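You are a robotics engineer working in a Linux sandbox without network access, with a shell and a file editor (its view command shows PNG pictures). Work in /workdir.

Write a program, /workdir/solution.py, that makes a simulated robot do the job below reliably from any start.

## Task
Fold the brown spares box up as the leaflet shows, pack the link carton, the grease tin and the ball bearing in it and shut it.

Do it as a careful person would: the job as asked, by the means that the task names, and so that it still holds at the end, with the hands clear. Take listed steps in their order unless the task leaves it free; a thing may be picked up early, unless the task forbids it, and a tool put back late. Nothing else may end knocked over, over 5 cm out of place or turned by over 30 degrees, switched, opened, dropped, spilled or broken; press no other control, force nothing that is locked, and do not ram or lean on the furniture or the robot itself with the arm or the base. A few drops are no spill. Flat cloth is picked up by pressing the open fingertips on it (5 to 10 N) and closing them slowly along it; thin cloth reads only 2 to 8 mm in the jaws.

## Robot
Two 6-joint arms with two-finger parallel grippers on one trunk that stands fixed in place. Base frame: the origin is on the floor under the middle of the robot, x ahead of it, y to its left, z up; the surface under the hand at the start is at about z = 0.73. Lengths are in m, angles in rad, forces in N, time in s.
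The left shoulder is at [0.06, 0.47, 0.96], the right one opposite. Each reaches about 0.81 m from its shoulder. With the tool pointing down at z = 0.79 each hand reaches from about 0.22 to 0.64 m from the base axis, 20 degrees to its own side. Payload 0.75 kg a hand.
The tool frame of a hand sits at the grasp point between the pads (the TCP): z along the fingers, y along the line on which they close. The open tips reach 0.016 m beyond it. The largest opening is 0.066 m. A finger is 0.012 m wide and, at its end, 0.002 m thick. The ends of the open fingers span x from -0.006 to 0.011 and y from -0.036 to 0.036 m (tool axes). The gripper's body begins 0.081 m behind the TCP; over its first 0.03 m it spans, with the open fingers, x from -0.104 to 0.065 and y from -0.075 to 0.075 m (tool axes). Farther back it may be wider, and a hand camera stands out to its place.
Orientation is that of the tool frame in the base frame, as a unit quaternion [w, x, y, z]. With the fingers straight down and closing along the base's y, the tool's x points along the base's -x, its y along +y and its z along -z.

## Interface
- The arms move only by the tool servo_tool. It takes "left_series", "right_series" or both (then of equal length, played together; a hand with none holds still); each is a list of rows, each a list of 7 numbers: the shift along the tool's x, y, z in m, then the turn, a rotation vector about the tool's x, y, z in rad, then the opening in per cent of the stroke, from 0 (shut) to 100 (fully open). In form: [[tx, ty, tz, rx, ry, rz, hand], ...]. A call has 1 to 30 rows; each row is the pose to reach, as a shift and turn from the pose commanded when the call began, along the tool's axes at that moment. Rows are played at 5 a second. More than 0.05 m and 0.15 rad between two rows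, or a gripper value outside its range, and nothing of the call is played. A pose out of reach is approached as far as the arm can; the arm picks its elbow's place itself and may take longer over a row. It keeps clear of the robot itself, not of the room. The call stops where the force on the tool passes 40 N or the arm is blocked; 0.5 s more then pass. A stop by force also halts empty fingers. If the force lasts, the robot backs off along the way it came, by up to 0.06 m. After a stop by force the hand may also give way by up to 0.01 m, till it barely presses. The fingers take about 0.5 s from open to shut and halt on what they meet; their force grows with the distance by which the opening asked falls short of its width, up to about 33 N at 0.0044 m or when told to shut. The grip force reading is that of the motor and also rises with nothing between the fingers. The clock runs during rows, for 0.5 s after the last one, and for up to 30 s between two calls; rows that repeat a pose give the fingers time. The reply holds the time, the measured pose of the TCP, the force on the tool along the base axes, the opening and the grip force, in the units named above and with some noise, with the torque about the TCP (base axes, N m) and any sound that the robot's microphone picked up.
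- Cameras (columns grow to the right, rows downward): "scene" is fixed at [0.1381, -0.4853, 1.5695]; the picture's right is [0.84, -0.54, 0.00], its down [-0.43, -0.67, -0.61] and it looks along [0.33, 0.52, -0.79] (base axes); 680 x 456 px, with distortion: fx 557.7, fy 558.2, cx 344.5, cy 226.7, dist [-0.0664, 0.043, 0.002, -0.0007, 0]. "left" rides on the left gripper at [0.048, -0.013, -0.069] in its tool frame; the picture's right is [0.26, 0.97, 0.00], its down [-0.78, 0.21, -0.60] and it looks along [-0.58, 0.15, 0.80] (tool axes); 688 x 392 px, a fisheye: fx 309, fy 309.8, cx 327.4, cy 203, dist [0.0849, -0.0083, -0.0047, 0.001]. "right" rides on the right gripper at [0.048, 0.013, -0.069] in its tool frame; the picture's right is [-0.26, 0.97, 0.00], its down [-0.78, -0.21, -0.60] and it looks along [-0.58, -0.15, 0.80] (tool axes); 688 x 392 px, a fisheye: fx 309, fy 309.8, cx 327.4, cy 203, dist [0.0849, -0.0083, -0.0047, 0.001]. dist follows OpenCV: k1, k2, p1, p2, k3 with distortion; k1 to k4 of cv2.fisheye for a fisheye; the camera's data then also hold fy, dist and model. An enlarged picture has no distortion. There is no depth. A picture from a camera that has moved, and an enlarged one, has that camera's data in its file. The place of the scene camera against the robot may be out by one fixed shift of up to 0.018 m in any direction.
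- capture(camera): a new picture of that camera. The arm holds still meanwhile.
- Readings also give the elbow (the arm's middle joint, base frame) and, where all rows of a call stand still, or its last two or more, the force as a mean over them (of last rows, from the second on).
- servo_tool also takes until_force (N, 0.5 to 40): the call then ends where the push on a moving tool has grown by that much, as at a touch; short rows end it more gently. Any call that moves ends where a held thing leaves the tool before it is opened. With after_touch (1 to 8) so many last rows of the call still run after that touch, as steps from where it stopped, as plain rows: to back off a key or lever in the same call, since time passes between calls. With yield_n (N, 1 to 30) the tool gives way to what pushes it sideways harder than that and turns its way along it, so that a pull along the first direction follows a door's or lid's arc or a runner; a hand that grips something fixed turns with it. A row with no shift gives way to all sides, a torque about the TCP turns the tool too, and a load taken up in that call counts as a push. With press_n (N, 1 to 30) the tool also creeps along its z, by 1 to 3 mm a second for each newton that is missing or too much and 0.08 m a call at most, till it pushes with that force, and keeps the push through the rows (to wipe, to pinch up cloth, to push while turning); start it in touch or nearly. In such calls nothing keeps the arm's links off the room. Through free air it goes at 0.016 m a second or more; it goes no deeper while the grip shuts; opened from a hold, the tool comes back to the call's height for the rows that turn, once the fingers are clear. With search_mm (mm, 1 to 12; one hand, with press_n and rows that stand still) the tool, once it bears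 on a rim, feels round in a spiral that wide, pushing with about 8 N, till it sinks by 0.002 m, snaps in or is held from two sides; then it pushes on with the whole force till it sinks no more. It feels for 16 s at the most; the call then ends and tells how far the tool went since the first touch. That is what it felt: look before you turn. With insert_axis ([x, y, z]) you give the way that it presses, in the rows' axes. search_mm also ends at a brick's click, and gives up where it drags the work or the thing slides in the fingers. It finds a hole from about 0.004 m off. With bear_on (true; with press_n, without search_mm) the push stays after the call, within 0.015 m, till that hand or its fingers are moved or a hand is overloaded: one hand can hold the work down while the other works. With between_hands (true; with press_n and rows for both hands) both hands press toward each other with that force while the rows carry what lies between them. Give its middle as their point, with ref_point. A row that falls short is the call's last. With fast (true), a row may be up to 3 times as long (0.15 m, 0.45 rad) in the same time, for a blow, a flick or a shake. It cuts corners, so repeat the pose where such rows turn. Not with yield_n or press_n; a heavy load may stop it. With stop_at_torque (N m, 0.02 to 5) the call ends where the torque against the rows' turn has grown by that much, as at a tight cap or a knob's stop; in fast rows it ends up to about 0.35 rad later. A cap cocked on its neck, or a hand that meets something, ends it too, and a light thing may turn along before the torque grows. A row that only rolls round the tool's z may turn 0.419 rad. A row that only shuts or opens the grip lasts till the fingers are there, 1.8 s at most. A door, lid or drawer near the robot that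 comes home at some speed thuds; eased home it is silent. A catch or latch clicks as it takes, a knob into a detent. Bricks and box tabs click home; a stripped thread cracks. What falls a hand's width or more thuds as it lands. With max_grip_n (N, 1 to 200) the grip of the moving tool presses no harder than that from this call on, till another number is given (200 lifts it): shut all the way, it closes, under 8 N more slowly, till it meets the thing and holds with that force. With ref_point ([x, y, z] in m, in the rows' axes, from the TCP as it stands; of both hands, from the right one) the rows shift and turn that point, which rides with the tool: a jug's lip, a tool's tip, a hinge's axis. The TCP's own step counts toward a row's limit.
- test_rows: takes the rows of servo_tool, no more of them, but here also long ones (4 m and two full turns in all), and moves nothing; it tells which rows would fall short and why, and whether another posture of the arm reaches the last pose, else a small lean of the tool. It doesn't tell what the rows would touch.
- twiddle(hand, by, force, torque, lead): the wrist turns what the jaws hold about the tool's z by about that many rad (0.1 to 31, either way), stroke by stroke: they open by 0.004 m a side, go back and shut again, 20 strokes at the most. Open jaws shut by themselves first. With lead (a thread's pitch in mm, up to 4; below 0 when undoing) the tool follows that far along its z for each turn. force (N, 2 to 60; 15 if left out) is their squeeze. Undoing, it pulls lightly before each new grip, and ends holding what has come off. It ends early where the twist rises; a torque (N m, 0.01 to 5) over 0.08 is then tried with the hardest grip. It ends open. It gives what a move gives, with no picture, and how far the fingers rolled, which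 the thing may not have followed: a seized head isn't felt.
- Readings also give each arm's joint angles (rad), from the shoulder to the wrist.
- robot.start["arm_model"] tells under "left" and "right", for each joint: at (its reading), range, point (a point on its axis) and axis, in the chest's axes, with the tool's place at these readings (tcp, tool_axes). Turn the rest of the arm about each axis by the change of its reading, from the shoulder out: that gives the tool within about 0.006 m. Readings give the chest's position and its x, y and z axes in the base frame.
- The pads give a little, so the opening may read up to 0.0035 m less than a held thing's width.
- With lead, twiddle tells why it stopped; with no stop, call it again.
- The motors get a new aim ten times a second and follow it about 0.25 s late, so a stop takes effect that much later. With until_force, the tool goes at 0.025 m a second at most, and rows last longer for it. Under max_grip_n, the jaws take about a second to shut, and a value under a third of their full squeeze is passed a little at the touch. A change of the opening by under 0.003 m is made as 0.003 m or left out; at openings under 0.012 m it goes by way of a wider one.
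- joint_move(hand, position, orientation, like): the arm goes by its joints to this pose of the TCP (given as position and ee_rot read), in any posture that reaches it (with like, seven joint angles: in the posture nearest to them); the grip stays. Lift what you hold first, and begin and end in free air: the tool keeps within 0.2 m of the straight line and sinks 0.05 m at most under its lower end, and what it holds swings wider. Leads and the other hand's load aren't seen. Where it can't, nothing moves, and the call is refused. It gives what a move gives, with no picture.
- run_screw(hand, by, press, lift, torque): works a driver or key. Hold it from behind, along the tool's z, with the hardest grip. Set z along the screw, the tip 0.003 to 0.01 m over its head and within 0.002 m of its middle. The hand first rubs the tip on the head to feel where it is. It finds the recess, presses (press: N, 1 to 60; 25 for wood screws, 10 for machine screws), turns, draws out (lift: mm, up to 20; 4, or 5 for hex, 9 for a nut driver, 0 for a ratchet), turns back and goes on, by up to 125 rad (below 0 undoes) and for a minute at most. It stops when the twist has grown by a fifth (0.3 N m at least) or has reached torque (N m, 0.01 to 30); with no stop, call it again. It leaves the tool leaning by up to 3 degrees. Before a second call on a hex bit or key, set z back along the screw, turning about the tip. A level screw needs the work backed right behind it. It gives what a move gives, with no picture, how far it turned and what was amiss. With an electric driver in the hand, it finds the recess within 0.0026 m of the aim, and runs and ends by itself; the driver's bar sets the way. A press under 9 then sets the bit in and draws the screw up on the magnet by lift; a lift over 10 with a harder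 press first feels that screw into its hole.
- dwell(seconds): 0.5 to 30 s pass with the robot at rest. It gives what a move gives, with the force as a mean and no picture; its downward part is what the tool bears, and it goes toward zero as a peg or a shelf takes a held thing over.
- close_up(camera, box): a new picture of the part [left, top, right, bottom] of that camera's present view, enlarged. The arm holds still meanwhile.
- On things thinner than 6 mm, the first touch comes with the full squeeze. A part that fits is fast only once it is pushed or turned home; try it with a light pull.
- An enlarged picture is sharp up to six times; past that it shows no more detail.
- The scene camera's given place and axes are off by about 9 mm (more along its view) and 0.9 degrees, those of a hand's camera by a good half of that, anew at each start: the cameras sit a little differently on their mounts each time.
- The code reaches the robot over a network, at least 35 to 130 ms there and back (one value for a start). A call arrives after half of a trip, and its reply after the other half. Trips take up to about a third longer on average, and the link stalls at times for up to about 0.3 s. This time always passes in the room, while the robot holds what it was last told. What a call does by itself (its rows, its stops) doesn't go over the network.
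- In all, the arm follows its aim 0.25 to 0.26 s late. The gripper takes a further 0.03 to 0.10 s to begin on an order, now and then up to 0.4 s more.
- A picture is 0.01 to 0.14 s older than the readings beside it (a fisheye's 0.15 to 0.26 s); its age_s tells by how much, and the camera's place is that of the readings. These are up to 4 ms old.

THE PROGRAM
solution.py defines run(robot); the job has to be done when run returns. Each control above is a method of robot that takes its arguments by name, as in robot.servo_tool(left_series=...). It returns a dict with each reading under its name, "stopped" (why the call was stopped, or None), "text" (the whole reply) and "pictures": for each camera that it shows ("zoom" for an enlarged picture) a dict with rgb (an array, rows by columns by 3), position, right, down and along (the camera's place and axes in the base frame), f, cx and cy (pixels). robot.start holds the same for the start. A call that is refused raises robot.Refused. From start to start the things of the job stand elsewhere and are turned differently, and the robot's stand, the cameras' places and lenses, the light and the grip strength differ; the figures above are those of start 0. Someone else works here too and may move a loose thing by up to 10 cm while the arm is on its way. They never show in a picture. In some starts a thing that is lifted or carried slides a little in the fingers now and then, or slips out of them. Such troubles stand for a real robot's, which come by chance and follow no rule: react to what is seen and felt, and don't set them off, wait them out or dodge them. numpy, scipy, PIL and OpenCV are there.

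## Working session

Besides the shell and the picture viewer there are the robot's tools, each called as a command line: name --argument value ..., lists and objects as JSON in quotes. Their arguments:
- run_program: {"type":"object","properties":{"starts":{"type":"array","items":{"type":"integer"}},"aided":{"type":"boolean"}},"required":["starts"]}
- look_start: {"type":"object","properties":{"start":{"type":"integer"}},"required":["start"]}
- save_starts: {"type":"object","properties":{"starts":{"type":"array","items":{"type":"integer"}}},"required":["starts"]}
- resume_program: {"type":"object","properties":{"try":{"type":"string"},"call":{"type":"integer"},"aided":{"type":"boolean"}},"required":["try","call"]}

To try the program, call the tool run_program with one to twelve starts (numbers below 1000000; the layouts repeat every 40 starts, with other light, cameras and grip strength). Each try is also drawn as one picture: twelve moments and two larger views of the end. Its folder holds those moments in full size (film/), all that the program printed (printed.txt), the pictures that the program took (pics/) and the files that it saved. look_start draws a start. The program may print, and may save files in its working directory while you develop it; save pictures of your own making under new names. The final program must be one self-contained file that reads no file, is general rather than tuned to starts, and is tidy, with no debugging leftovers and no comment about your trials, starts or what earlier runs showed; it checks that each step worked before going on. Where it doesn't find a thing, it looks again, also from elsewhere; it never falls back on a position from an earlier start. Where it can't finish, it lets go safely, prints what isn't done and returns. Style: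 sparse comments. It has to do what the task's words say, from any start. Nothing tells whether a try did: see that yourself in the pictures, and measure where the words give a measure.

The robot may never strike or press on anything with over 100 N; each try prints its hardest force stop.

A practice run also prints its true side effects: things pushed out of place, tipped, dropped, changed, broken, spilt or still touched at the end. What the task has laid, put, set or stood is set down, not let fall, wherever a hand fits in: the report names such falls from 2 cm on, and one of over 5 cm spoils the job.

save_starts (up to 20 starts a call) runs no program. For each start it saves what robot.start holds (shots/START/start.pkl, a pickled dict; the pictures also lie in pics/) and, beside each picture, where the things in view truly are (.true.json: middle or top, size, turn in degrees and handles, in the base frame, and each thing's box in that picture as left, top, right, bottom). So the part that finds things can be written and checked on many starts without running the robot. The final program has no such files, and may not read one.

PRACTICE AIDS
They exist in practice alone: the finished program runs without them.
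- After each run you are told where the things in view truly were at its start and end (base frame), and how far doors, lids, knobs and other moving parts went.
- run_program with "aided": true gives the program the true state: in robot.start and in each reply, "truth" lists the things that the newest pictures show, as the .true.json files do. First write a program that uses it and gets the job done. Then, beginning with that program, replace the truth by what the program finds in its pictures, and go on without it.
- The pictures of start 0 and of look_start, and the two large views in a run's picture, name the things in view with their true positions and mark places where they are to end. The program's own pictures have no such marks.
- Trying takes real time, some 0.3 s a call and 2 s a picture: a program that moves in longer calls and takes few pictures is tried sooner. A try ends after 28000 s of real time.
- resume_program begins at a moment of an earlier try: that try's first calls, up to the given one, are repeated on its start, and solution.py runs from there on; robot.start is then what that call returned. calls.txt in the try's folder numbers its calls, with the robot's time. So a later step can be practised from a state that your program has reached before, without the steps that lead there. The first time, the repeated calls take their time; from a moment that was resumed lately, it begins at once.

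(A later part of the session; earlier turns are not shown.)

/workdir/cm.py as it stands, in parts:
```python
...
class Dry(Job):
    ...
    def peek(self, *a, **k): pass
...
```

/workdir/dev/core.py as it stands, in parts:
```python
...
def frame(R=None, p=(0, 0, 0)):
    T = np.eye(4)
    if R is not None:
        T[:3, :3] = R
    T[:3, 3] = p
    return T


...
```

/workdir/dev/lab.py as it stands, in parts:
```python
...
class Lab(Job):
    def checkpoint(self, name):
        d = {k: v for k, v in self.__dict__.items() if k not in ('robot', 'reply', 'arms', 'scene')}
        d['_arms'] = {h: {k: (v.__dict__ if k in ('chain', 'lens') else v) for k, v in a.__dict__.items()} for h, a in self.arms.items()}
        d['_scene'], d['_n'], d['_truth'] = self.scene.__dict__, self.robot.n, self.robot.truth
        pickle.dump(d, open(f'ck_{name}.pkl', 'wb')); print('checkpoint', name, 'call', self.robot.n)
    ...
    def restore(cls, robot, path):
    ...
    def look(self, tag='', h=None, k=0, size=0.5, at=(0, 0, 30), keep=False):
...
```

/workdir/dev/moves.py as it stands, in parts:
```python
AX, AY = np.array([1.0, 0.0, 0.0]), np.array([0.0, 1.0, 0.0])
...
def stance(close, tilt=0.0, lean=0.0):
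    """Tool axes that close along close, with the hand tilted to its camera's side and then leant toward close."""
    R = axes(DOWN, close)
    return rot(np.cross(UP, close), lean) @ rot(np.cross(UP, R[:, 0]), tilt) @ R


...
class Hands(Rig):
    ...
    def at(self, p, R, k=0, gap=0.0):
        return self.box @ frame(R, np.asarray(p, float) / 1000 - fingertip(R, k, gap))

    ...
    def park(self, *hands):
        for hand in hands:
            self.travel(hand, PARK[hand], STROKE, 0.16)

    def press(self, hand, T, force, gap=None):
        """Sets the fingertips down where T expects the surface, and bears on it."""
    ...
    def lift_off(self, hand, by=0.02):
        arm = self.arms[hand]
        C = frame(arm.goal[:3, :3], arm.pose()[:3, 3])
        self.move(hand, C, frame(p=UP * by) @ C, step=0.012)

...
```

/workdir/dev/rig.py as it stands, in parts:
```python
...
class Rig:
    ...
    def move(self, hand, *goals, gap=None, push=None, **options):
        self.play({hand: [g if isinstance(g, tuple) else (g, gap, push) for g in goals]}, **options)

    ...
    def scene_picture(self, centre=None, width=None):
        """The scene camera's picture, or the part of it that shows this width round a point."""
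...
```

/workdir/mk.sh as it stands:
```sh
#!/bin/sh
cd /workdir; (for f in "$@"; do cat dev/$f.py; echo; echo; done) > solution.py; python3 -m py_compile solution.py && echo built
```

```bash
cd /workdir && cat dev/kin.py dev/rig.py dev/calib.py
```

```text
class Chain:
    """One arm's six joints, from the robot's own description."""

    def __init__(self, start, hand):
        m = start['arm_model'][hand]
        self.used = [i for i, a in enumerate(m['axis']) if np.any(a)]
        chest = frame(np.array(start['chest axes'], float).T, start['chest position'])
        self.at = np.array(m['at'])[self.used]
        self.range = np.array(m['range'])[self.used]
        self.point = apply(chest, np.array(m['point'])[self.used])
        self.axis = np.array([unit(chest[:3, :3] @ m['axis'][i]) for i in self.used])
        self.tool = chest @ frame(Rot.from_matrix(np.array(m['tool_axes']).T).as_matrix(), m['tcp'])
        self.shoulder = self.point[1]

    def forward(self, q):
        """Tool pose, and each joint's point and axis."""
        T = np.eye(4)
        points, dirs = np.zeros((2, 6, 3))
        for i in range(6):
            points[i], dirs[i] = T[:3, :3] @ self.point[i] + T[:3, 3], T[:3, :3] @ self.axis[i]
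            R = cv2.Rodrigues(self.axis[i] * (q[i] - self.at[i]))[0]
            T = T @ frame(R, self.point[i] - R @ self.point[i])
        return T @ self.tool, points, dirs

    def jacobian(self, q):
        T, points, dirs = self.forward(q)
        return T, np.vstack([np.cross(dirs, T[:3, 3] - points).T, dirs.T])

    def solve(self, goal, q):
        """Joint angles near q for this pose, and what is missing (m, with 0.2 m a radian)."""
        q = np.array(q, float)
        w = np.array([1, 1, 1, 0.2, 0.2, 0.2])
        for _ in range(40):
            T, J = self.jacobian(q)
            e = np.r_[goal[:3, 3] - T[:3, 3], cv2.Rodrigues(goal[:3, :3] @ T[:3, :3].T)[0][:, 0]] * w
            if np.linalg.norm(e) < 2e-4:
                break
            J = J * w[:, None]
            d = np.linalg.solve(J.T @ J + 1e-4 * np.eye(6), J.T @ e)
            q = np.clip(q + d * min(1, 0.3 / np.abs(d).max()), self.range[:, 0] + 0.03, self.range[:, 1] - 0.03)
            q[2] = max(q[2], 0.25)
        return q, np.linalg.norm(e)
HANDS = ('left', 'right')
STROKE = 0.066
DOWN = np.array([0.0, 0.0, -1.0])
STIFFNESS = np.array([68.0, 240.0, 220.0, 60.0, 130.0, 30.0])
PLAY = np.array([0.005, 0.010, 0.006, 0.004, 0.004, 0.005])


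class Trouble(Exception):
    pass


class Arm:
    """Turns true poses of a hand into the poses that its readings and orders use, and back."""

    def __init__(self, start, hand):
        self.hand = hand
        self.chain = Chain(start, hand)
        self.offset, self.lean, self.trim = np.zeros((3, 6))
        self.play, self.lags = PLAY, []
        self.mount = MOUNT[hand]
        self.read(start)
        self.resume(start)
        self.grip = self.gap

    def read(self, reply):
        h = self.hand
        self.q = self.chain.solve(read_pose(reply, h), np.array(reply[h + '_joint angles'])[self.chain.used])[0]
        self.gap = reply[h + '_finger_gap']
        self.force = np.array(reply[h + '_force'])

    def resume(self, reply):
        self.cmd, self.q_cmd, self.goal, self.push = read_pose(reply, self.hand), self.q, self.pose(), np.zeros(3)

    def pose(self):
        return self.chain.forward(self.q + self.offset)[0]

    def orders(self, rows):
        """For rows of true pose, opening and push: what to ask of the soft joints, with a lead for their friction."""
        out, lean = [], self.lean
        q = last = self.q + self.offset
        for T, gap, push in rows:
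            q, miss = self.chain.solve(T, q)
            if miss > 0.004:
                raise Trouble(f'the {self.hand} hand cannot reach {T[:3, 3].round(3)}')
            want = q + self.chain.jacobian(q)[1][:3].T @ push / STIFFNESS
            lean, last = np.clip(lean + (want - last) / 0.002, -1, 1), want
            q_cmd = want - self.offset + self.trim + self.play * lean
            out.append(dict(cmd=self.chain.forward(q_cmd)[0], q_cmd=q_cmd, lean=lean, goal=T, grip=gap, push=push))
        return out

    def learn(self):
        """After a move in free air: fits each joint's sag and friction to the lags seen so far."""
        self.lags.append((self.lean, self.q_cmd - self.q, self.q))
        lean, lag, _ = np.array(self.lags).transpose(1, 2, 0)
        weight = (np.abs(lean) > 0.95) * np.maximum(0.85 ** np.arange(len(self.lags))[::-1], 0.25)
        fits = [np.linalg.solve((A * w) @ A.T + np.diag([0.5, 1.0]), (A * w) @ e + [0, p])
                for A, w, e, p in zip(np.stack([np.ones_like(lean), lean], 1), weight, lag, PLAY)]
        self.trim, self.play = np.array(fits).T


class Rig:
    def __init__(self, robot):
        self.robot = robot
        self.arms = {h: Arm(robot.start, h) for h in HANDS}
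        self.scene = Camera(robot.start['pictures']['scene'])
        self.scene_pose = self.scene.T
        self.reply = robot.start

    def take(self, reply):
        self.reply = reply
        for arm in self.arms.values():
            arm.read(reply)

    def anchor(self, hand):
        """Gives the present order once more in absolute terms, so that later shifts count from a known pose."""
        arm = self.arms[hand]
        x, y, z, w = Rot.from_matrix(arm.cmd[:3, :3]).as_quat().tolist()
        self.take(self.robot.joint_move(hand=hand, position=arm.cmd[:3, 3].tolist(), orientation=[w, x, y, z],
                                        like=self.reply[hand + '_joint angles']))

    def play(self, paths, step=0.025, turn=0.1, hold=0, free=False, carrying=False, **options):
        """Moves the hands through equally long lists of (true pose, opening in m, push in N)."""
        rows = {h: [(self.arms[h].goal, self.arms[h].grip, self.arms[h].push)] for h in paths}
        for goals in zip(*paths.values()):
            legs = {h: (rows[h][-1], (T, rows[h][-1][1] if gap is None else gap, np.zeros(3) if push is None else np.array(push, float)))
                    for h, (T, gap, push) in zip(paths, goals)}
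            n = max(max(np.linalg.norm(A[:3, 3] - B[:3, 3]) / step, np.linalg.norm(rotvec(A[:3, :3].T @ B[:3, :3])) / turn, 0.1)
                    + np.linalg.norm(f - e) / 6 for (A, _, e), (B, _, f) in legs.values())
            n = int(np.ceil(n - 0.02))
            for h, ((A, a, e), (B, b, f)) in legs.items():
                rows[h] += [(blend(A, B, s), a + (b - a) * s, e + (f - e) * s) for s in np.arange(1, n + 1) / n]
        rows = {h: r[1:] + r[-1:] * hold for h, r in rows.items()}
        while rows[h]:
            orders = {h: self.arms[h].orders(r)[:30] for h, r in rows.items()}
            series = {}
            for h in paths:
                steps = [(inv(self.arms[h].cmd) @ o['cmd'], o['grip']) for o in orders[h]]
                series[h + '_series'] = [[*D[:3, 3].tolist(), *rotvec(D[:3, :3]).tolist(), float(np.clip(100 * gap / STROKE, 0, 100))]
                                         for D, gap in steps]
            reply = self.robot.servo_tool(**series, **options)
            stop = reply['stopped'] or ''
            row = re.search(r'row (\d+)', stop)
            done = min(int(row[1]), len(orders[h])) if row else len(orders[h])
            self.take(reply)
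            for h in paths:
                vars(self.arms[h]).update(orders[h][done - 1])
                if stop:
                    self.arms[h].resume(reply)
            if stop and (carrying or 'left the tool' not in stop):
                raise Trouble(stop)
            rows = {h: r[min(done, len(r) - bool(stop)):] for h, r in rows.items()}
        if free:
            for h in paths:
                self.arms[h].learn()

    def move(self, hand, *goals, gap=None, push=None, **options):
        self.play({hand: [g if isinstance(g, tuple) else (g, gap, push) for g in goals]}, **options)

    def settle(self, hand, T, gap=None, tolerance=0.0015, tries=2, **options):
        """Goes to a pose in free air and takes out what the arm lags."""
        arm = self.arms[hand]
        self.move(hand, T, gap=gap, free=True, **options)
        for _ in range(tries):
            if np.linalg.norm(T[:3, 3] - arm.pose()[:3, 3]) < tolerance:
                break
            arm.trim = arm.trim + 0.6 * (arm.chain.solve(T, arm.q)[0] - arm.q - arm.offset)
            self.move(hand, T)

    def hand_picture(self, hand):
        cam = Camera(self.robot.capture(camera=hand)['pictures'][hand])
        arm = self.arms[hand]
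        cam.T = arm.pose() @ arm.mount
        return cam

    def scene_picture(self, centre=None, width=None):
        """The scene camera's picture, or the part of it that shows this width round a point."""
        if centre is None:
            cam = Camera(self.robot.capture(camera='scene')['pictures']['scene'])
        else:
            rows, cols = self.scene.rgb.shape[:2]
            u, v = self.scene.pixels(apply(inv(self.scene_pose), centre))
            w = min(width * self.scene.f[0] / np.linalg.norm(self.scene_pose[:3, 3] - centre), cols) / 2
            h = w * rows / cols
            u, v = np.clip(u, w, cols - w), np.clip(v, h, rows - h)
            box = [int(u - w), int(v - h), int(u + w), int(v + h)]
            cam = Camera(self.robot.close_up(camera='scene', box=box)['pictures']['zoom'])
        cam.T = self.scene_pose
        return cam
PARK = {h: frame(axes(DOWN, [0, 1, 0]), [0.27, 0.52 * k, 1.0]) for h, k in zip(HANDS, (1, -1))}


def yaw_of(T):
    return np.degrees(np.arctan2(T[1, 0], T[0, 0]))


def view_poses(arm, box, count):
    """Reachable poses in free air that show the hand camera much of the blank, with the wrist's angles well spread."""
    rng = np.random.default_rng(0)
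    cam = arm.lens
    hidden = finger_shadow(cam, arm.mount, STROKE).astype(np.float32)
    outline = apply(box, np.column_stack([EDGES[1] / 1000, np.zeros(len(EDGES[1]))]))
    body = [[x, y, z] for x in (-0.105, 0.065) for y in (-0.075, 0.075) for z in (-0.08, -0.13)] + [[0, 0, -0.24]]
    found = []
    for _ in range(4000):
        roll = rng.uniform(-1.6, 1.6)
        R = axes([rng.uniform(-0.5, 0.8), rng.uniform(-0.9, 0.9), -1], [np.sin(roll), np.cos(roll), 0])
        T = frame(R, [rng.uniform(0.25, 0.5), box[1, 3] + rng.uniform(-0.22, 0.3), rng.uniform(0.82, 0.92)])
        P = apply(T, body)
        if (P[:, 0].min() < 0.2 and P[:, 2].min() < 0.88) or P[:, 0].max() > 0.55:
            continue
        if np.linalg.norm(apply(T, [0, 0, -0.2]) - arm.chain.shoulder) > 0.58:
            continue
        uv = cam.pixels(apply(inv(T @ arm.mount), outline))
        if np.sum(in_picture(cam, uv, 25) & (sample(hidden, uv[None])[0] < 0.5)) < 140:
            continue
        q, miss = arm.chain.solve(T, arm.q)
        if miss < 1e-3 and q[4] > 0.55 and abs(q[3]) < 1.0 and abs(q[5]) < 2.3:
            found.append((T, q))
            if len(found) == 50:
                break
    if len(found) < count:
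        raise Trouble(f'the {arm.hand} hand finds no good views of the blank')
    Q = np.array([q for _, q in found]) * [2, 1.5, 1, 1.2, 1, 0.6]
    chosen = [int(np.argmin(np.linalg.norm(Q - Q.mean(0), axis=1)))]
    while len(chosen) < count:
        chosen.append(int(np.argmax(np.linalg.norm(Q[:, None] - Q[chosen], axis=2).min(1))))
    return [found[i][0] for i in chosen[:1] + sorted(chosen[1:], key=lambda i: Q[i, 5])]


def solve_calibration(rig, views, mounts, box):
    """Joint offsets, camera mounts and the blank's place that explain all views of it."""
    views = [v for v in views if v['points'] >= 60]

    def unpack(x):
        parts = {h: (x[3 + 12 * i:9 + 12 * i], mounts[h] @ nudge(x[9 + 12 * i:15 + 12 * i])) for i, h in enumerate(HANDS)}
        return box @ planar(x[0], x[1], np.degrees(x[2]), 0), parts

    def residual(x):
        B, parts = unpack(x)
        out = []
        for v in views:
            offset, mount = parts[v['hand']]
            D = inv(v['T']) @ inv(rig.arms[v['hand']].chain.forward(v['q'] + offset)[0] @ mount) @ B
            out.append(v['weight'] @ np.r_[D[:3, 3], cv2.Rodrigues(D[:3, :3])[0][:, 0]])
        return np.concatenate(out)

    prior = np.r_[0.03, 0.03, 0.05, ([0.025, 0.02, 0.02, 0.05, 0.05, 0.05] + [0.001] * 3 + [0.005] * 3) * 2]
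    x = np.zeros(27)
    for scale in (12, 4, 2):
        x, _ = gauss_newton(residual, x, prior, scale, 2)
    B, parts = unpack(x)
    for h, (offset, mount) in parts.items():
        rig.arms[h].offset, rig.arms[h].mount = offset, mount
    for v, r in zip(views, residual(x).reshape(-1, 6)):
        v['miss'] = np.linalg.norm(r)
    return B


def fit_view(rig, view, box, search):
    arm, cam = rig.arms[view['hand']], view['cam']
    cam.T = arm.chain.forward(view['q'] + arm.offset)[0] @ arm.mount
    hidden = finger_shadow(cam, arm.mount, STROKE)
    if search:
        place, _ = search_blank(cam, box[:2, 3], 0.07, yaw_of(box) + np.arange(-8, 9, 2))
        T, cov, n = fit_flat(cam, inv(cam.T) @ planar(*place), hidden)
    else:
        T, cov, n = fit_flat(cam, inv(cam.T) @ box, hidden, (5, 3, 2))
    if n >= view.get('points', 0) * 0.9:
        view.update(T=T, points=n, miss=np.inf)
        if n:
            view['weight'] = np.linalg.cholesky(np.linalg.inv(2 * cov + np.diag([3e-4] * 3 + [1e-3] * 3) ** 2)).T


def calibrate(rig):
    """Finds the blank and learns from it where the hands and the cameras truly are."""
    rig.play({h: [(PARK[h], STROKE, None)] for h in HANDS}, step=0.035)
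    for h in HANDS:
        rig.anchor(h)
    cam = rig.scene_picture()
    place, score = search_blank(cam, (0.42, 0.1), 0.25, range(-40, 41, 2))
    if score < 0.3:
        raise Trouble('the blank is not in view')
    box = planar(*place)
    views, mounts = [], dict(MOUNT)
    for h in HANDS:
        arm = rig.arms[h]
        arm.lens = Camera(rig.robot.start['pictures'][h])
        fits = []
        for T in view_poses(arm, box, 8):
            rig.move(h, T, step=0.035, turn=0.12, hold=1, free=True)
            view = dict(hand=h, cam=rig.hand_picture(h), q=arm.q)
            if not fits or max(f[1] for f in fits) < 0.97:
                fits.append(fit_mount(view['cam'], h, arm.gap))
                arm.mount = mounts[h] = max(fits, key=lambda f: f[1])[0]
            fit_view(rig, view, box, True)
            views.append(view)
        rig.move(h, PARK[h], step=0.035, turn=0.12, free=True)
    for _ in range(2):
        box = solve_calibration(rig, views, mounts, box)
        for view in views:
            fit_view(rig, view, box, False)
    box = solve_calibration(rig, views, mounts, box)
    cam = rig.scene_picture(apply(box, [0, 0.07, 0]), 0.7)
    place, _ = search_blank(cam, box[:2, 3], 0.08, yaw_of(box) + np.arange(-4, 5, 2))
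    T, _, n = fit_flat(cam, inv(cam.T) @ planar(*place), prior=(0.02, 0.02))
    rig.scene_pose = box @ inv(T)
    for arm in rig.arms.values():
        arm.goal = arm.pose()
    rig.views = [(v['hand'][0], v['points'], round(v['miss'], 1)) for v in views] + [n]
    return box
```

```bash
cd /workdir && cat dev/moves.py dev/job.py dev/lab.py dev/e17.py
```

```text
AX, AY = np.array([1.0, 0.0, 0.0]), np.array([0.0, 1.0, 0.0])
WRIST, REACH = 0.216, 0.565
ACROSS = {'left': AX, 'right': -AX}


def stance(close, tilt=0.0, lean=0.0):
    """Tool axes that close along close, with the hand tilted to its camera's side and then leant toward close."""
    R = axes(DOWN, close)
    return rot(np.cross(UP, close), lean) @ rot(np.cross(UP, R[:, 0]), tilt) @ R


def fingertip(R, k, gap):
    """From the TCP to the middle of finger k's end (0: between the fingers), at the height of its lower corner."""
    return R @ [0.0033, k * gap / 2, TIP] - UP * 0.00485 * abs(R[2, 0])


class Hands(Rig):
    """Moves that are given in mm in the box's frame."""

    def at(self, p, R, k=0, gap=0.0):
        return self.box @ frame(R, np.asarray(p, float) / 1000 - fingertip(R, k, gap))

    def tip(self, hand, k=0):
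        T = inv(self.box) @ self.arms[hand].pose()
        return (T[:3, 3] + fingertip(T[:3, :3], k, self.arms[hand].gap)) * 1000

    def force(self, f):
        return self.box[:3, :3] @ np.asarray(f, float)

    def travel(self, hand, T, gap=None, height=0.11):
        """Up, across and down to a pose."""
        start = self.arms[hand].goal
        z = max(TABLE + height, T[2, 3])
        up, over = (frame(A[:3, :3], [*A[:2, 3], max(z, A[2, 3])]) for A in (start, T))
        self.move(hand, (up, None, None), (over, gap, None), (T, gap, None), step=0.03, free=True)

    def park(self, *hands):
        for hand in hands:
            self.travel(hand, PARK[hand], STROKE, 0.16)

    def press(self, hand, T, force, gap=None):
        """Sets the fingertips down where T expects the surface, and bears on it."""
        arm = self.arms[hand]
        self.travel(hand, frame(p=UP * 0.025) @ T, gap)
        self.settle(hand, frame(p=UP * 0.007) @ T)
        self.move(hand, frame(p=DOWN * 0.002) @ T, step=0.005, hold=1)
        C = frame(T[:3, :3], arm.pose()[:3, 3])
        if force:
            self.move(hand, C, push=DOWN * force, hold=1)
        return C

    def lift_off(self, hand, by=0.02):
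        arm = self.arms[hand]
        C = frame(arm.goal[:3, :3], arm.pose()[:3, 3])
        self.move(hand, C, frame(p=UP * by) @ C, step=0.012)

    def drag(self, hand, goal, spot=(0, 30), tilt=20):
        """Slides the box to a pose under two fingertips."""
        self.hold(hand, spot, stance(ACROSS[hand], tilt), 10, STROKE)
        self.slide(goal)
        self.lift_off(hand)

    def slide(self, goal):
        hand, force, held = self.holder
        way = goal[:3, 3] - self.box[:3, 3]
        self.move(hand, goal @ inv(held), push=DOWN * 10 + 4.5 * way / max(np.linalg.norm(way), 0.01), step=0.012, turn=0.04, hold=1)
        self.move(hand, goal @ inv(held), push=DOWN * force, hold=1)
        self.follow()

    def follow(self):
        hand, _, held = self.holder
        B = self.arms[hand].pose() @ held
        self.box = planar(*B[:2, 3], yaw_of(B))

    def pry(self, hand, close, hinge, out, length, tilt=0, turn=42):
        """Raises a flat panel: one finger bears on the card behind the crease, the other squeezes the edge, and the hand rolls."""
        arm, out = self.arms[hand], np.asarray(out, float)
        k = -int(np.sign(np.dot(close, out)))
        span = min(length + 15, 66) / 1000
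        spot = np.r_[hinge, CARD] + (length - span * 1000) * out
        load = DOWN * 18 - self.force(out * 3)

        def pose(lean, gap, shift=(0, 0, 0)):
            return self.at(spot + shift, stance(close, tilt, k * lean), k, gap)

        self.press(hand, pose(-4.5, span, 6 * out + 2 * UP), 0, span)
        self.move(hand, pose(-4.5, span, 2 * UP), push=-self.force(out * 2), step=0.004, hold=1)
        for angle in (17, turn):
            self.move(hand, pose(-2, span), gap=span, push=load, hold=1)
            self.move(hand, pose(-2, span - 0.002), gap=0, push=load, hold=4, max_grip_n=11)
            spot, held = self.tip(hand, k), arm.gap
            self.move(hand, *[pose(a, held - 0.001 * length * (a / 140) ** 2) for a in (angle / 2, angle)], gap=0, push=load, turn=0.08, hold=1)
            spot, span, held = self.tip(hand, k), STROKE, arm.gap * 1000 > length - 8 and self.reply[hand + '_grip_force'] > 3
            self.move(hand, pose(angle, STROKE), gap=STROKE, push=DOWN * 5, hold=1, max_grip_n=200)
            if angle == turn or not held:
                break
        self.move(hand, pose(angle, STROKE) @ frame(p=[0, 0, -0.03]), step=0.012)
        return held and angle == turn

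    def stick(self, hand, p, least=0):
        """A stance for this point: the hand is tilted toward its own shoulder as far as its reach asks."""
        d = apply(inv(self.box), self.arms[hand].chain.shoulder) - np.asarray(p, float) / 1000
        for tilt in range(least, 50, 2):
            R = stance([d[1], -d[0], 0], tilt)
            if np.linalg.norm(d + R[:, 2] * WRIST) < REACH:
                break
        return R

    def against(self, name, angles, spot, R, k=0, gap=0.0, level=False):
        """The pose in which finger k (0: both) just touches the outside of a panel, its tip level with a spot of it."""
        F = panel_frames(angles)[name]
        T = frame(R, apply(F, np.r_[spot, 0] / 1000) - R @ [0.0033, k * gap / 2, TIP])
        V = np.array([finger_hull(gap, side) for side in ([k] if k else [-1, 1])])
        s = np.linspace(0, 1, 40)[:, None, None, None]
        P = apply(inv(F) @ T, (V[:, :4] * (1 - s) + V[:, 4:8] * s).reshape(-1, 3))
        outline = np.array(PANELS[name][3], np.float32)
        depth = max(p[2] for p in P if cv2.pointPolygonTest(outline, (p[0] * 1000, p[1] * 1000), False) >= 0)
        way = F[:3, 2] * [1, 1, not level]
        return self.box @ frame(p=-depth * way / (way @ way)) @ T

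    def hold(self, hand, spot, R, force=20, gap=0.0):
        self.press(hand, self.at([*spot, CARD], R), force, gap)
        self.holder = (hand, force, inv(self.arms[hand].pose()) @ self.box)

    def work(self, hand, rows, **options):
        """Moves one hand through rows of (pose, opening, push) while the holding hand bears against the push."""
        other, force, _ = self.holder
        stay = self.arms[other].goal
        self.play({hand: rows, other: [(stay, None, DOWN * force - (0 if f is None else f * [0.7, 0.7, 0])) for _, _, f in rows]}, **options)
        self.follow()
CREASE = 0.0016


class Job(Hands):
    def fold_side(self, s, top=152, wait=10):
        """Over-bends a side that already stands off the table. CREASE is a crease's torque per degree of the bend."""
        name = 'side+' if s > 0 else 'side-'
        self.hold('right', (-22 * s, -50), stance(-AX, 42), gap=STROKE)
        R = stance(AX, 22, 8 * s)
        now = self.angles[name]

        def row(a, extra=0.7):
            c, z = np.cos(np.radians(a)), np.sin(np.radians(a))
            inward = np.array([-s * z, 0, c])
            if a <= 90:
                p = np.array([s * (81.5 + 50 * c), 20, 1.5 + 50 * z]) - 1.5 * inward + 10 * unit(R[:, 2] * [1, 0, 1])
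            else:
                p = np.array([s * (81.5 + 40 * c), 20, 1.5 + 40 * z]) - 1.5 * inward
            load = min(CREASE * a, 0.0034 * (a - now)) / 0.045 + extra * np.clip(a - 135, 0, 14)
            return self.at(p, R, s, STROKE), STROKE, self.force(inward * max(load, 0))

        start = frame(p=self.force([s * 0.014, 0, 0])) @ row(now)[0]
        self.travel('left', start, STROKE)
        self.work('left', [row(a) for a in np.linspace(now, 110, 7)], step=0.01)
        self.work('left', [row(a) for a in np.linspace(120, top, 4)], step=0.008, hold=1)
        self.peek('top', 'left', s)
        if wait:
            self.take(self.robot.dwell(seconds=wait))
            self.peek('waited', 'left', s)
        self.work('left', [row(a, 0) for a in (135, 115, 95)] + [(row(70)[0], STROKE, None)], step=0.014)

    def fold_ear(self, hand, name, top=140):
        """A pad pushes the ear in near the floor, where it hardly leans on the side; then the shut fingers over-bend it."""
        s, end = (1 if name[-1] == '+' else -1), (1 if name[0] == 'b' else -1)
        sense = int(ACROSS[hand][0])

        def row(a, load=1.0):
            angles = {**self.angles, name: a}
            late = np.clip((a - 40) / 50, 0, 1)
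            R = stance(ACROSS[hand], 25 if hand == 'left' else 40, -sense * (2 + 14 * late * (s > 0)))
            gap = 0.03 * np.clip((115 - a) / 30, 0, 1)
            spot = (s * (95 + 10 * late), end * (127 - 4 * late))
            T = self.against(name, angles, spot, R, s * sense * (a < 85), gap, level=True)
            return T, gap, self.force(panel_frames(angles)[name][:3, 2] * load * np.clip((a - now) / 50, 0, 1.5))

        now = self.angles.get(name, 0)
        self.travel(hand, frame(p=self.force([s * 0.012, 0, 0])) @ row(now)[0], 0.03)
        self.work(hand, [row(a) for a in np.linspace(now, top, 12)], step=0.012, hold=2)
        self.peek('top', hand)
        self.work(hand, [(row(a, 0)[0], 0.0, None) for a in (115, 90)], step=0.016)
        self.move(hand, frame(p=self.force([0, end * 0.02, 0])) @ self.arms[hand].goal)

    def crease_inner(self, x=-28, tilt=0):
        """Bends the inner wall's two stiff creases while the front wall is held flat."""
        def row(bend, lean, gap, load):
            angles = dict(top=0.7 * bend, inner=0.3 * bend)
            T = self.against('inner', angles, (x, -179), stance(AY, tilt, -lean), -1, gap)
            return T, gap, self.force(panel_frames(angles)['inner'][:3, 2] * load)

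        self.hold('left', (10, -108), stance(AX, 42), 25)
        edge = on_panel('inner', 0, -190, self.angles, 0) * 1000
        R = stance(AY, tilt, -32)
        self.travel('right', self.at([x, edge[1] - 9, 12], R, -1, STROKE), STROKE)
        self.settle('right', self.at([x, edge[1] - 7, 2], R, -1, STROKE))
        under = self.at([x, edge[1] + 0.6 * edge[2], 2], R, -1, STROKE), STROKE, None
        path = [(30, 36, 0.06, 2), (45, 42, 0.045, 3), (60, 46, 0.03, 4), (80, 48, 0.018, 5), (100, 48, 0.015, 6), (120, 48, 0.015, 7), (135, 48, 0.015, 8)]
        self.work('right', [under] + [row(*p) for p in path], step=0.008, hold=2)
        self.peek('top', 'right', -1, 0.3, (0, -100, 30))
        self.work('right', [row(bend, 48, gap, 0) for bend, gap in ((110, 0.015), (80, 0.018), (55, 0.03))], step=0.012)

    def lift_front(self, x=-10, tilt=20, top=76):
        """Takes the upright inner wall between the fingers and pulls the front wall off the table by it."""
        bend, inner = self.angles['top'] + self.angles['inner'], self.angles['inner']

        def row(front, gap, load):
            slope = bend + front * (98 - bend) / top
            angles = dict(front=front, top=slope - front - inner, inner=inner)
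            p = on_panel('inner', x, -170, angles) * 1000
            return self.at(p, stance(AY, tilt, slope - 90)), gap, self.force(panel_frames(angles)['front'][:3, 2] * load)

        start = row(self.angles.get('front', 0), 0.03, 0)[0]
        self.travel('right', start @ frame(p=[0, 0, -0.035]), 0.03)
        self.work('right', [(start, 0.03, None)], step=0.012)
        self.work('right', [(start, 0.0, None)], hold=4, max_grip_n=20)
        self.work('right', [row(a, 0.0, 5) for a in np.linspace(10, top, 6)], step=0.008, hold=1)
        self.peek('lift', 'right', 0, 0.3, (0, -100, 30))
        self.work('right', [row(a, 0.0, 0) for a in (60, 38)], step=0.012)
        self.work('right', [row(38, 0.04, 0)], hold=1, max_grip_n=200)
        self.move('right', row(38, 0.04, 0)[0] @ frame(p=[0, 0, -0.04]))

    def roll_in(self, x=-25, tilt=25):
        """The upper finger leans the inner wall over, the lower one stands the front up behind it; then they squeeze."""
        def row(front, slope, lean, spare, load):
            bend = slope - front
            angles = dict(front=front, top=min(0.8 * bend, 92), inner=max(0.2 * bend, bend - 92))
            F, R = panel_frames(angles), stance(AY, tilt * (1 - lean / 48), -lean)
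            tip = on_panel('inner', x, -178, angles, 0)
            wall = (apply(F['front'], [[x / 1000, y, 0] for y in np.linspace(-0.138, -0.09, 49)]) - tip) @ R
            gap = np.clip(-wall[wall[:, 2] < max(wall[0, 2] + 1e-4, 0), 1].min() + spare / 1000, 0, STROKE)
            return self.against('inner', angles, (x, -178), R, 1, gap), gap, self.force(load)

        front, bend = self.angles['front'], self.angles['top'] + self.angles['inner']
        first = row(front, front + bend, 48, 30, (0, 0, 0))
        self.travel('right', frame(p=self.force([0, -0.012, 0])) @ first[0], first[1])
        self.work('right', [first, row(front + 10, 122, 48, 25, (0, 2, -1)), row(50, 140, 48, 15, (0, 2, -2)), row(54, 154, 48, 8, (0, 2, -3))], step=0.01)
        path = [(56, 157, 48, 0, (0, 3, -2)), (72, 159, 48, 0, (0, 4, -1)), (87, 163, 46, 0, (0, 5, 0)), (88, 178, 38, 0, (0, 4, -2)), (88, 195, 27, 0, (0, 4, -5)),
                (89, 215, 14, 0, (0, 3, -6)), (89, 238, 4, 0, (0, 3, -3)), (90, 258, 2, 0, (0, 3, 0)), (90, 270, 1, -2, (0, 3, 0))]
        for p in path:
            self.work('right', [row(*p)], step=0.008, hold=1)
            self.peek(str(p[:2]), 'right', 1, 0.3, (0, -80, 40))
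import pickle, time, os
SHORT = lambda n: n.replace('brown spares box ', '').replace('left', 'L').replace('right', 'R').replace(' ', '')
np.set_printoptions(suppress=True, linewidth=200)

class Spy:
    """Development wrapper: counts calls and keeps the truth."""
    def __init__(self, robot):
        self._r, self.start, self.n, self.truth, self.log, self.seen = robot, robot.start, 0, {}, [], []
        self.Refused = robot.Refused
        self._note(robot.start, 'start', {})
    def _note(self, r, name, kw):
        if r.get('truth'):
            self.seen = r['truth']
            for t in r['truth']: self.truth[t['name']] = t
        self.log.append((self.n, name, kw, {k: v for k, v in r.items() if k != 'pictures'}))
    def __getattr__(self, name):
        def call(**kw):
            r = getattr(self._r, name)(**kw); self.n += 1; self._note(r, name, kw)
            for line in r['text'].split('\n'):
                if 'sound' in line.lower() or 'heard' in line.lower(): print('  SOUND', self.n, line[:150])
            return r
        return call

class Lab(Job):
    def checkpoint(self, name):
        d = {k: v for k, v in self.__dict__.items() if k not in ('robot', 'reply', 'arms', 'scene')}
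        d['_arms'] = {h: {k: (v.__dict__ if k in ('chain', 'lens') else v) for k, v in a.__dict__.items()} for h, a in self.arms.items()}
        d['_scene'], d['_n'], d['_truth'] = self.scene.__dict__, self.robot.n, self.robot.truth
        pickle.dump(d, open(f'ck_{name}.pkl', 'wb')); print('checkpoint', name, 'call', self.robot.n)
    @classmethod
    def restore(cls, robot, path):
        d = pickle.load(open(path, 'rb')); g = cls.__new__(cls)
        def mk(c, dd):
            o = c.__new__(c); o.__dict__.update(dd); return o
        g.__dict__.update({k: v for k, v in d.items() if k[0] != '_'})
        g.robot, g.reply, g.scene = Spy(robot), robot.start, mk(Camera, d['_scene'])
        g.robot.n = d['_n']; g.robot.truth = {**d['_truth'], **g.robot.truth}
        g.arms = {h: mk(Arm, {k: mk(Chain, v) if k == 'chain' else mk(Camera, v) if k == 'lens' else v for k, v in a.items()}) for h, a in d['_arms'].items()}
        for a in g.arms.values(): a.lags = [l if len(l) == 3 else (*l, np.zeros(6)) for l in a.lags]
        if not hasattr(g, 'gauge'): g.gauge = g.box @ inv(g.true_box())
        return g
    def dump(self):
        pickle.dump(self.robot.log, open('log.pkl', 'wb'))
    def true_box(self):
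        b = self.robot.truth['brown spares box']
        return getattr(self, 'gauge', np.eye(4)) @ planar(b['centre'][0], b['centre'][1], b['yaw'])
    def look(self, tag='', h=None, k=0, size=0.5, at=(0, 0, 30), keep=False):
        seen = []
        for c, w in ((at, size),):
            self.scene_picture(apply(self.box, np.array(c) / 1000), w); seen += self.robot.seen
        b = inv(self.box) @ self.true_box(); B = self.robot.truth['brown spares box']
        now = {NAMES[t['name'][17:]]: t['now'] for t in seen if 'now' in t and t['name'][17:] in NAMES}
        self.angles = {**getattr(self, 'angles', {}), **now}
        print(tag, '' if h is None else f"tip {self.tip(h, k).round(1)} F {self.arms[h].force} gap {self.arms[h].gap * 1000:.0f}", '|',
              ' '.join(f'{n}={v:.0f}' for n, v in sorted(now.items()) if abs(v) > 1.5 and n[:4] not in self.mute), '?' * (14 - len(now)), '| off', (b[:2, 3] * 1000).round(0), round(yaw_of(b)),
              f"z{B['centre'][2] * 1000 - 731:.0f} tilt{B['tilt']}" if B['tilt'] or B['centre'][2] > 0.7325 else '')
        if not keep: self.box = self.true_box()
    trace = ''; mute = ()
    def tipzoom(self, h, k, w=60):
        a = self.arms[h]; u, v = a.lens.pixels(apply(inv(a.mount), [0.003, k * a.gap / 2, TIP]))
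        self.robot.close_up(camera=h, box=[int(u - w), int(v - w * .6), int(u + w), int(v + w * .6)])
    def play(self, paths, **kw):
        try: super().play(paths, **kw)
        finally:
            for h in paths:
                if h[0] in self.trace and not kw.get('free'):
                    a = self.arms[h]; R = (inv(self.box) @ a.pose())[:3, :3]; e = np.degrees(rotvec(a.goal[:3, :3].T @ a.pose()[:3, :3]))
                    f = lambda v: ','.join(f'{x:.1f}' for x in v)
                    print(f"   {self.robot.n}{h[0]} {f(self.tip(h, -1))} / {f(self.tip(h, 1))} g{a.gap * 1000:.1f}/{self.reply[h + '_grip_force']:.0f} F{','.join(f'{x:.0f}' for x in a.force)} d{','.join(f'{x:.0f}' for x in (a.pose() - a.goal)[:3, 3] * 1000)} r{f(e)}")
    def peek(self, *a, **k): self.look(*a, keep=True, **k)
NAMES = {'left side': 'side-', 'right side': 'side+', 'left front ear': 'fear-', 'right front ear': 'fear+', 'left back ear': 'bear-', 'right back ear': 'bear+',
         'front wall': 'front', 'wall top': 'top', 'inner wall': 'inner', 'back wall': 'back', 'lid': 'lid', 'lid flap': 'flap', 'left lid wing': 'wing-', 'right lid wing': 'wing+'}
def run(robot):
    g = Lab.restore(robot, '/workdir/runs/045_start12/ck_rolled.pkl'); g.trace = 'r'; g.mute = ('bear', 'side', 'fear')
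    g.hand_picture('right'); print(g.reply['right_grip_force'])
    p = g.tip('right', -1)
    for lean, dz in ((1, 0), (5, 0), (10, 0), (15, 0), (8, 0), (0, 0)):
        gap = g.arms['right'].gap
        g.work('right', [(g.at([p[0], -88, p[2] + dz], stance(AY, 25, -lean), -1, gap), 0.0, g.force([0, 0, 0]))], hold=3, turn=0.04)
        g.peek(f'lean {lean}', 'right', 1, 0.3, (0, -80, 40))
    g.hand_picture('right')
    g.work('right', [(g.arms['right'].goal, 0.025, None)], hold=2); g.peek('open', 'right', 1, 0.3, (0, -80, 40))
    g.checkpoint('front')
```

```bash
cd /workdir && ls runs/046_start12 runs/046_start12/pics && cat runs/046_start12/printed.txt && cat mont.py && python3 mont.py 046 0:20 3 600
```

```text
runs/046_start12:
calls.txt
ck_front.pkl
film
film.png
pics
printed.txt
solution.py

runs/046_start12/pics:
324_zoom.json
324_zoom.png
325_right.json
325_right.png
327_zoom.json
327_zoom.png
329_zoom.json
329_zoom.png
332_zoom.json
332_zoom.png
334_zoom.json
334_zoom.png
336_zoom.json
336_zoom.png
338_zoom.json
338_zoom.png
339_right.json
339_right.png
341_zoom.json
341_zoom.png
31.8
   272r -30.1,-85.8,20.0 / -30.0,-68.2,20.5 g17.6/25 F-1,-3,-6 d-0,1,0 r-0.5,0.5,0.7
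lean 1 tip [-29.2 -68.4  20.5] F [-0.8 -2.9 -5.5] gap 18 | front=89 inner=76 top=87 ?? | off [-1.  0.] 0 
   274r -29.2,-85.9,20.0 / -29.2,-72.1,21.3 g13.9/33 F1,3,-2 d0,0,0 r-0.6,0.1,0.2
lean 5 tip [-28.6 -72.7  21.3] F [ 0.8  3.3 -1.7] gap 14 | front=89 inner=93 top=76 ?? | off [-1. -0.] 0 
   276r -28.6,-86.4,20.2 / -28.8,-76.1,21.9 g10.5/32 F2,5,-4 d1,-0,0 r-0.0,-0.1,-0.8
lean 10 tip [-29.7 -75.5  21.9] F [ 2.1  4.7 -3.7] gap 10 | front=90 inner=110 top=69 ?? | off [-1. -0.] 0 
   278r -29.8,-86.1,20.3 / -30.0,-73.3,23.7 g13.2/33 F5,10,-3 d-1,3,1 r-0.5,-0.3,-1.0
lean 15 tip [-29.2 -73.7  23.7] F [ 4.7 10.1 -3.3] gap 13 | front=90 inner=110 top=63 ?? | off [-0. -0.] 0 
   280r -30.2,-88.0,21.0 / -30.3,-78.4,22.2 g9.7/30 F-1,-3,-5 d-1,-2,1 r0.3,0.3,-0.8
lean 8 tip [-28.1 -77.5  22.2] F [-1.  -3.  -4.6] gap 10 | front=90 inner=111 top=69 ?? | off [ 0. -0.] 1 
   282r -28.4,-86.9,22.1 / -28.4,-78.5,22.1 g8.4/25 F-0,-4,-7 d1,0,3 r-0.4,0.4,0.4
lean 0 tip [-28.  -78.5  22.1] F [-0.5 -3.7 -6.9] gap 8 | front=90 inner=107 top=73 ?? | off [-0. -0.] 1 
   285r -27.3,-93.5,24.3 / -27.3,-68.1,24.6 g25.4/0 F-0,-2,-1 d2,2,5 r-0.5,-0.3,0.4
open tip [-27.6 -68.   24.6] F [-0.3 -2.2 -1.3] gap 25 | front=90 inner=104 top=75 ?? | off [-0. -0.] 0 
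checkpoint front call 286
import sys,cv2,numpy as np,glob
def montage(files,cols=3,w=680,out='pics/m.png'):
    ims=[]
    for f in files:
        i=cv2.imread(f) if isinstance(f,str) else f
        i=cv2.resize(i,(w,int(i.shape[0]*w/i.shape[1])),interpolation=cv2.INTER_AREA)
        if isinstance(f,str): cv2.putText(i,f.split('/')[-1][:-4],(4,16),0,0.5,(0,255,255),1)
        ims.append(i)
    rows=[]
    for r in range(0,len(ims),cols):
        row=ims[r:r+cols]; h=max(i.shape[0] for i in row)
        row=[np.pad(i,((0,h-i.shape[0]),(0,0),(0,0))) for i in row]
        row+= [np.zeros((h,w,3),np.uint8)]*(cols-len(row))
        rows.append(np.hstack(row))
    cv2.imwrite(out,np.vstack(rows))
if __name__=='__main__':
    run=sorted(glob.glob(f'runs/*{sys.argv[1]}_start*'))[-1] if sys.argv[1]!='-' else sorted(glob.glob('runs/*'))[-1]
    fs=sorted(f for f in glob.glob(run+'/pics/*.png') if not f.split('/')[-1].startswith('000'))
    sel=sys.argv[2] if len(sys.argv)>2 else ':'
    cols=int(sys.argv[3]) if len(sys.argv)>3 else 3
    w=int(sys.argv[4]) if len(sys.argv)>4 else 600
    if len(sys.argv)>5: fs=[f for f in fs if sys.argv[5] in f.split('/')[-1]]
    fs=eval(f'fs[{sel}]') if ':' in sel else [fs[int(i)] for i in sel.split(',')]
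    montage(fs,cols,w)
```

View /workdir/pics/m.png

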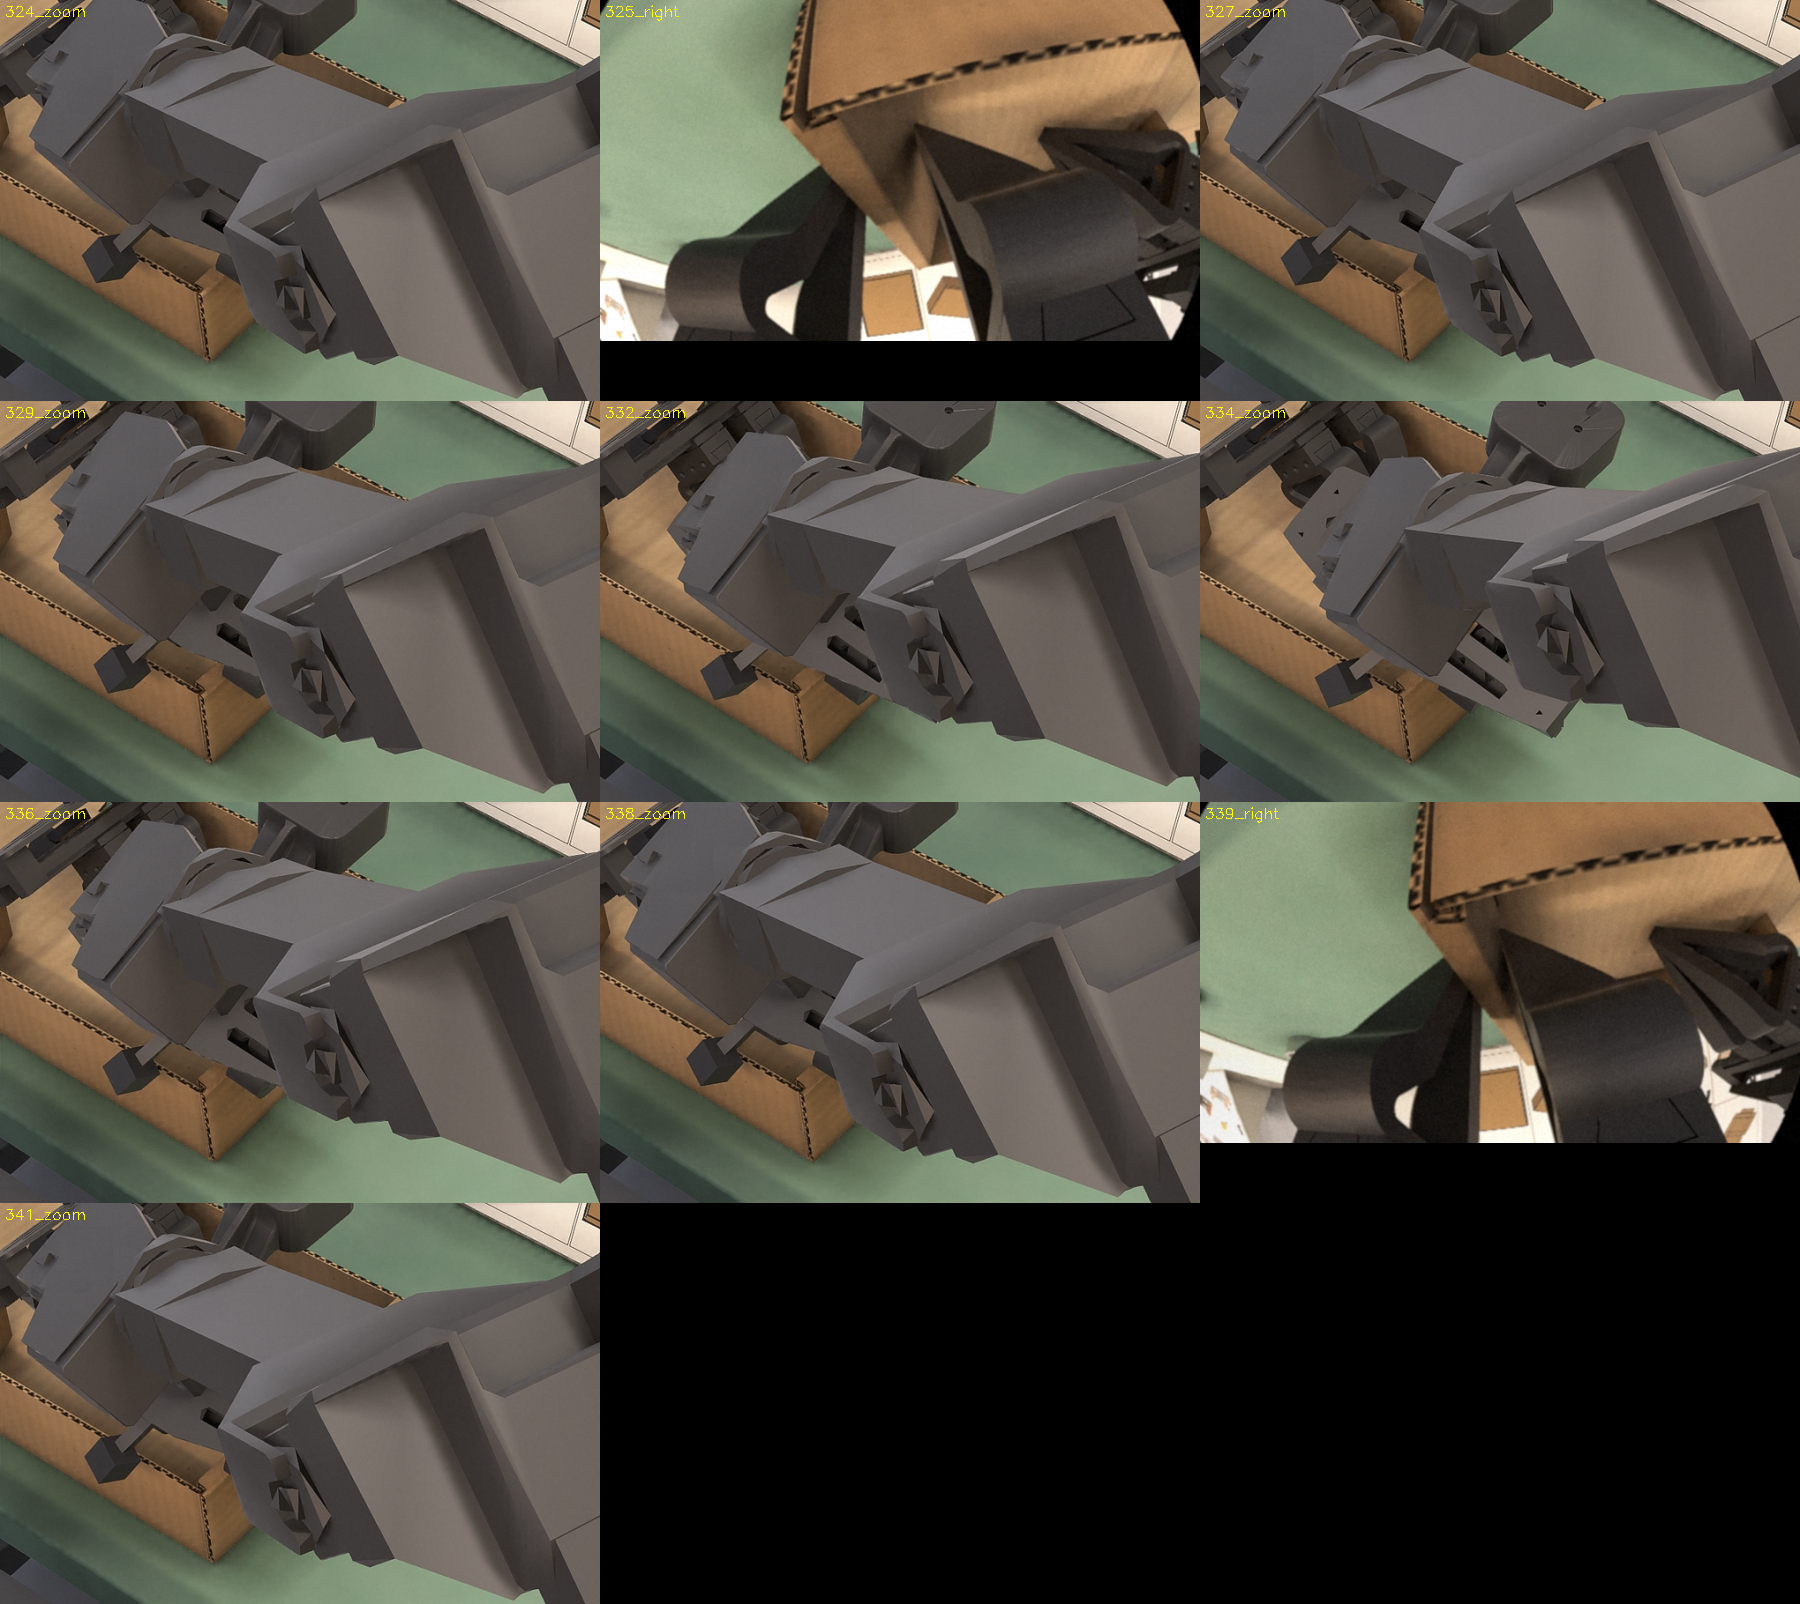

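```bash
cd /workdir && cat > dev/e17.py <<'EOF'
def run(robot):
    g = Lab.restore(robot, '/workdir/runs/046_start12/ck_front.pkl'); g.trace = 'r'; g.mute = ('bear', 'side', 'fear')
    g.move('right', g.arms['right'].goal @ frame(p=[0, 0, -0.06]))
    g.peek('out', 'right', 1, 0.3, (0, -80, 40))
    for x in (-45, 45):
        R = stance(AY, 25)
        g.press('right', g.at([x, -81, 53], R), 15, 0.0)
        g.peek(f'pressed {x}', 'right', 0, 0.3, (0, -80, 40))
        g.lift_off('right')
        g.peek(f'off', 'right', 0, 0.3, (0, -80, 40))
    g.lift_off('left'); g.park('right', 'left')
    g.mute = (); g.look('parked', size=0.6)
    g.scene_picture()
    g.checkpoint('front2')
EOF
./mk.sh core model vision kin rig calib moves job lab e17
```

```text
built
```

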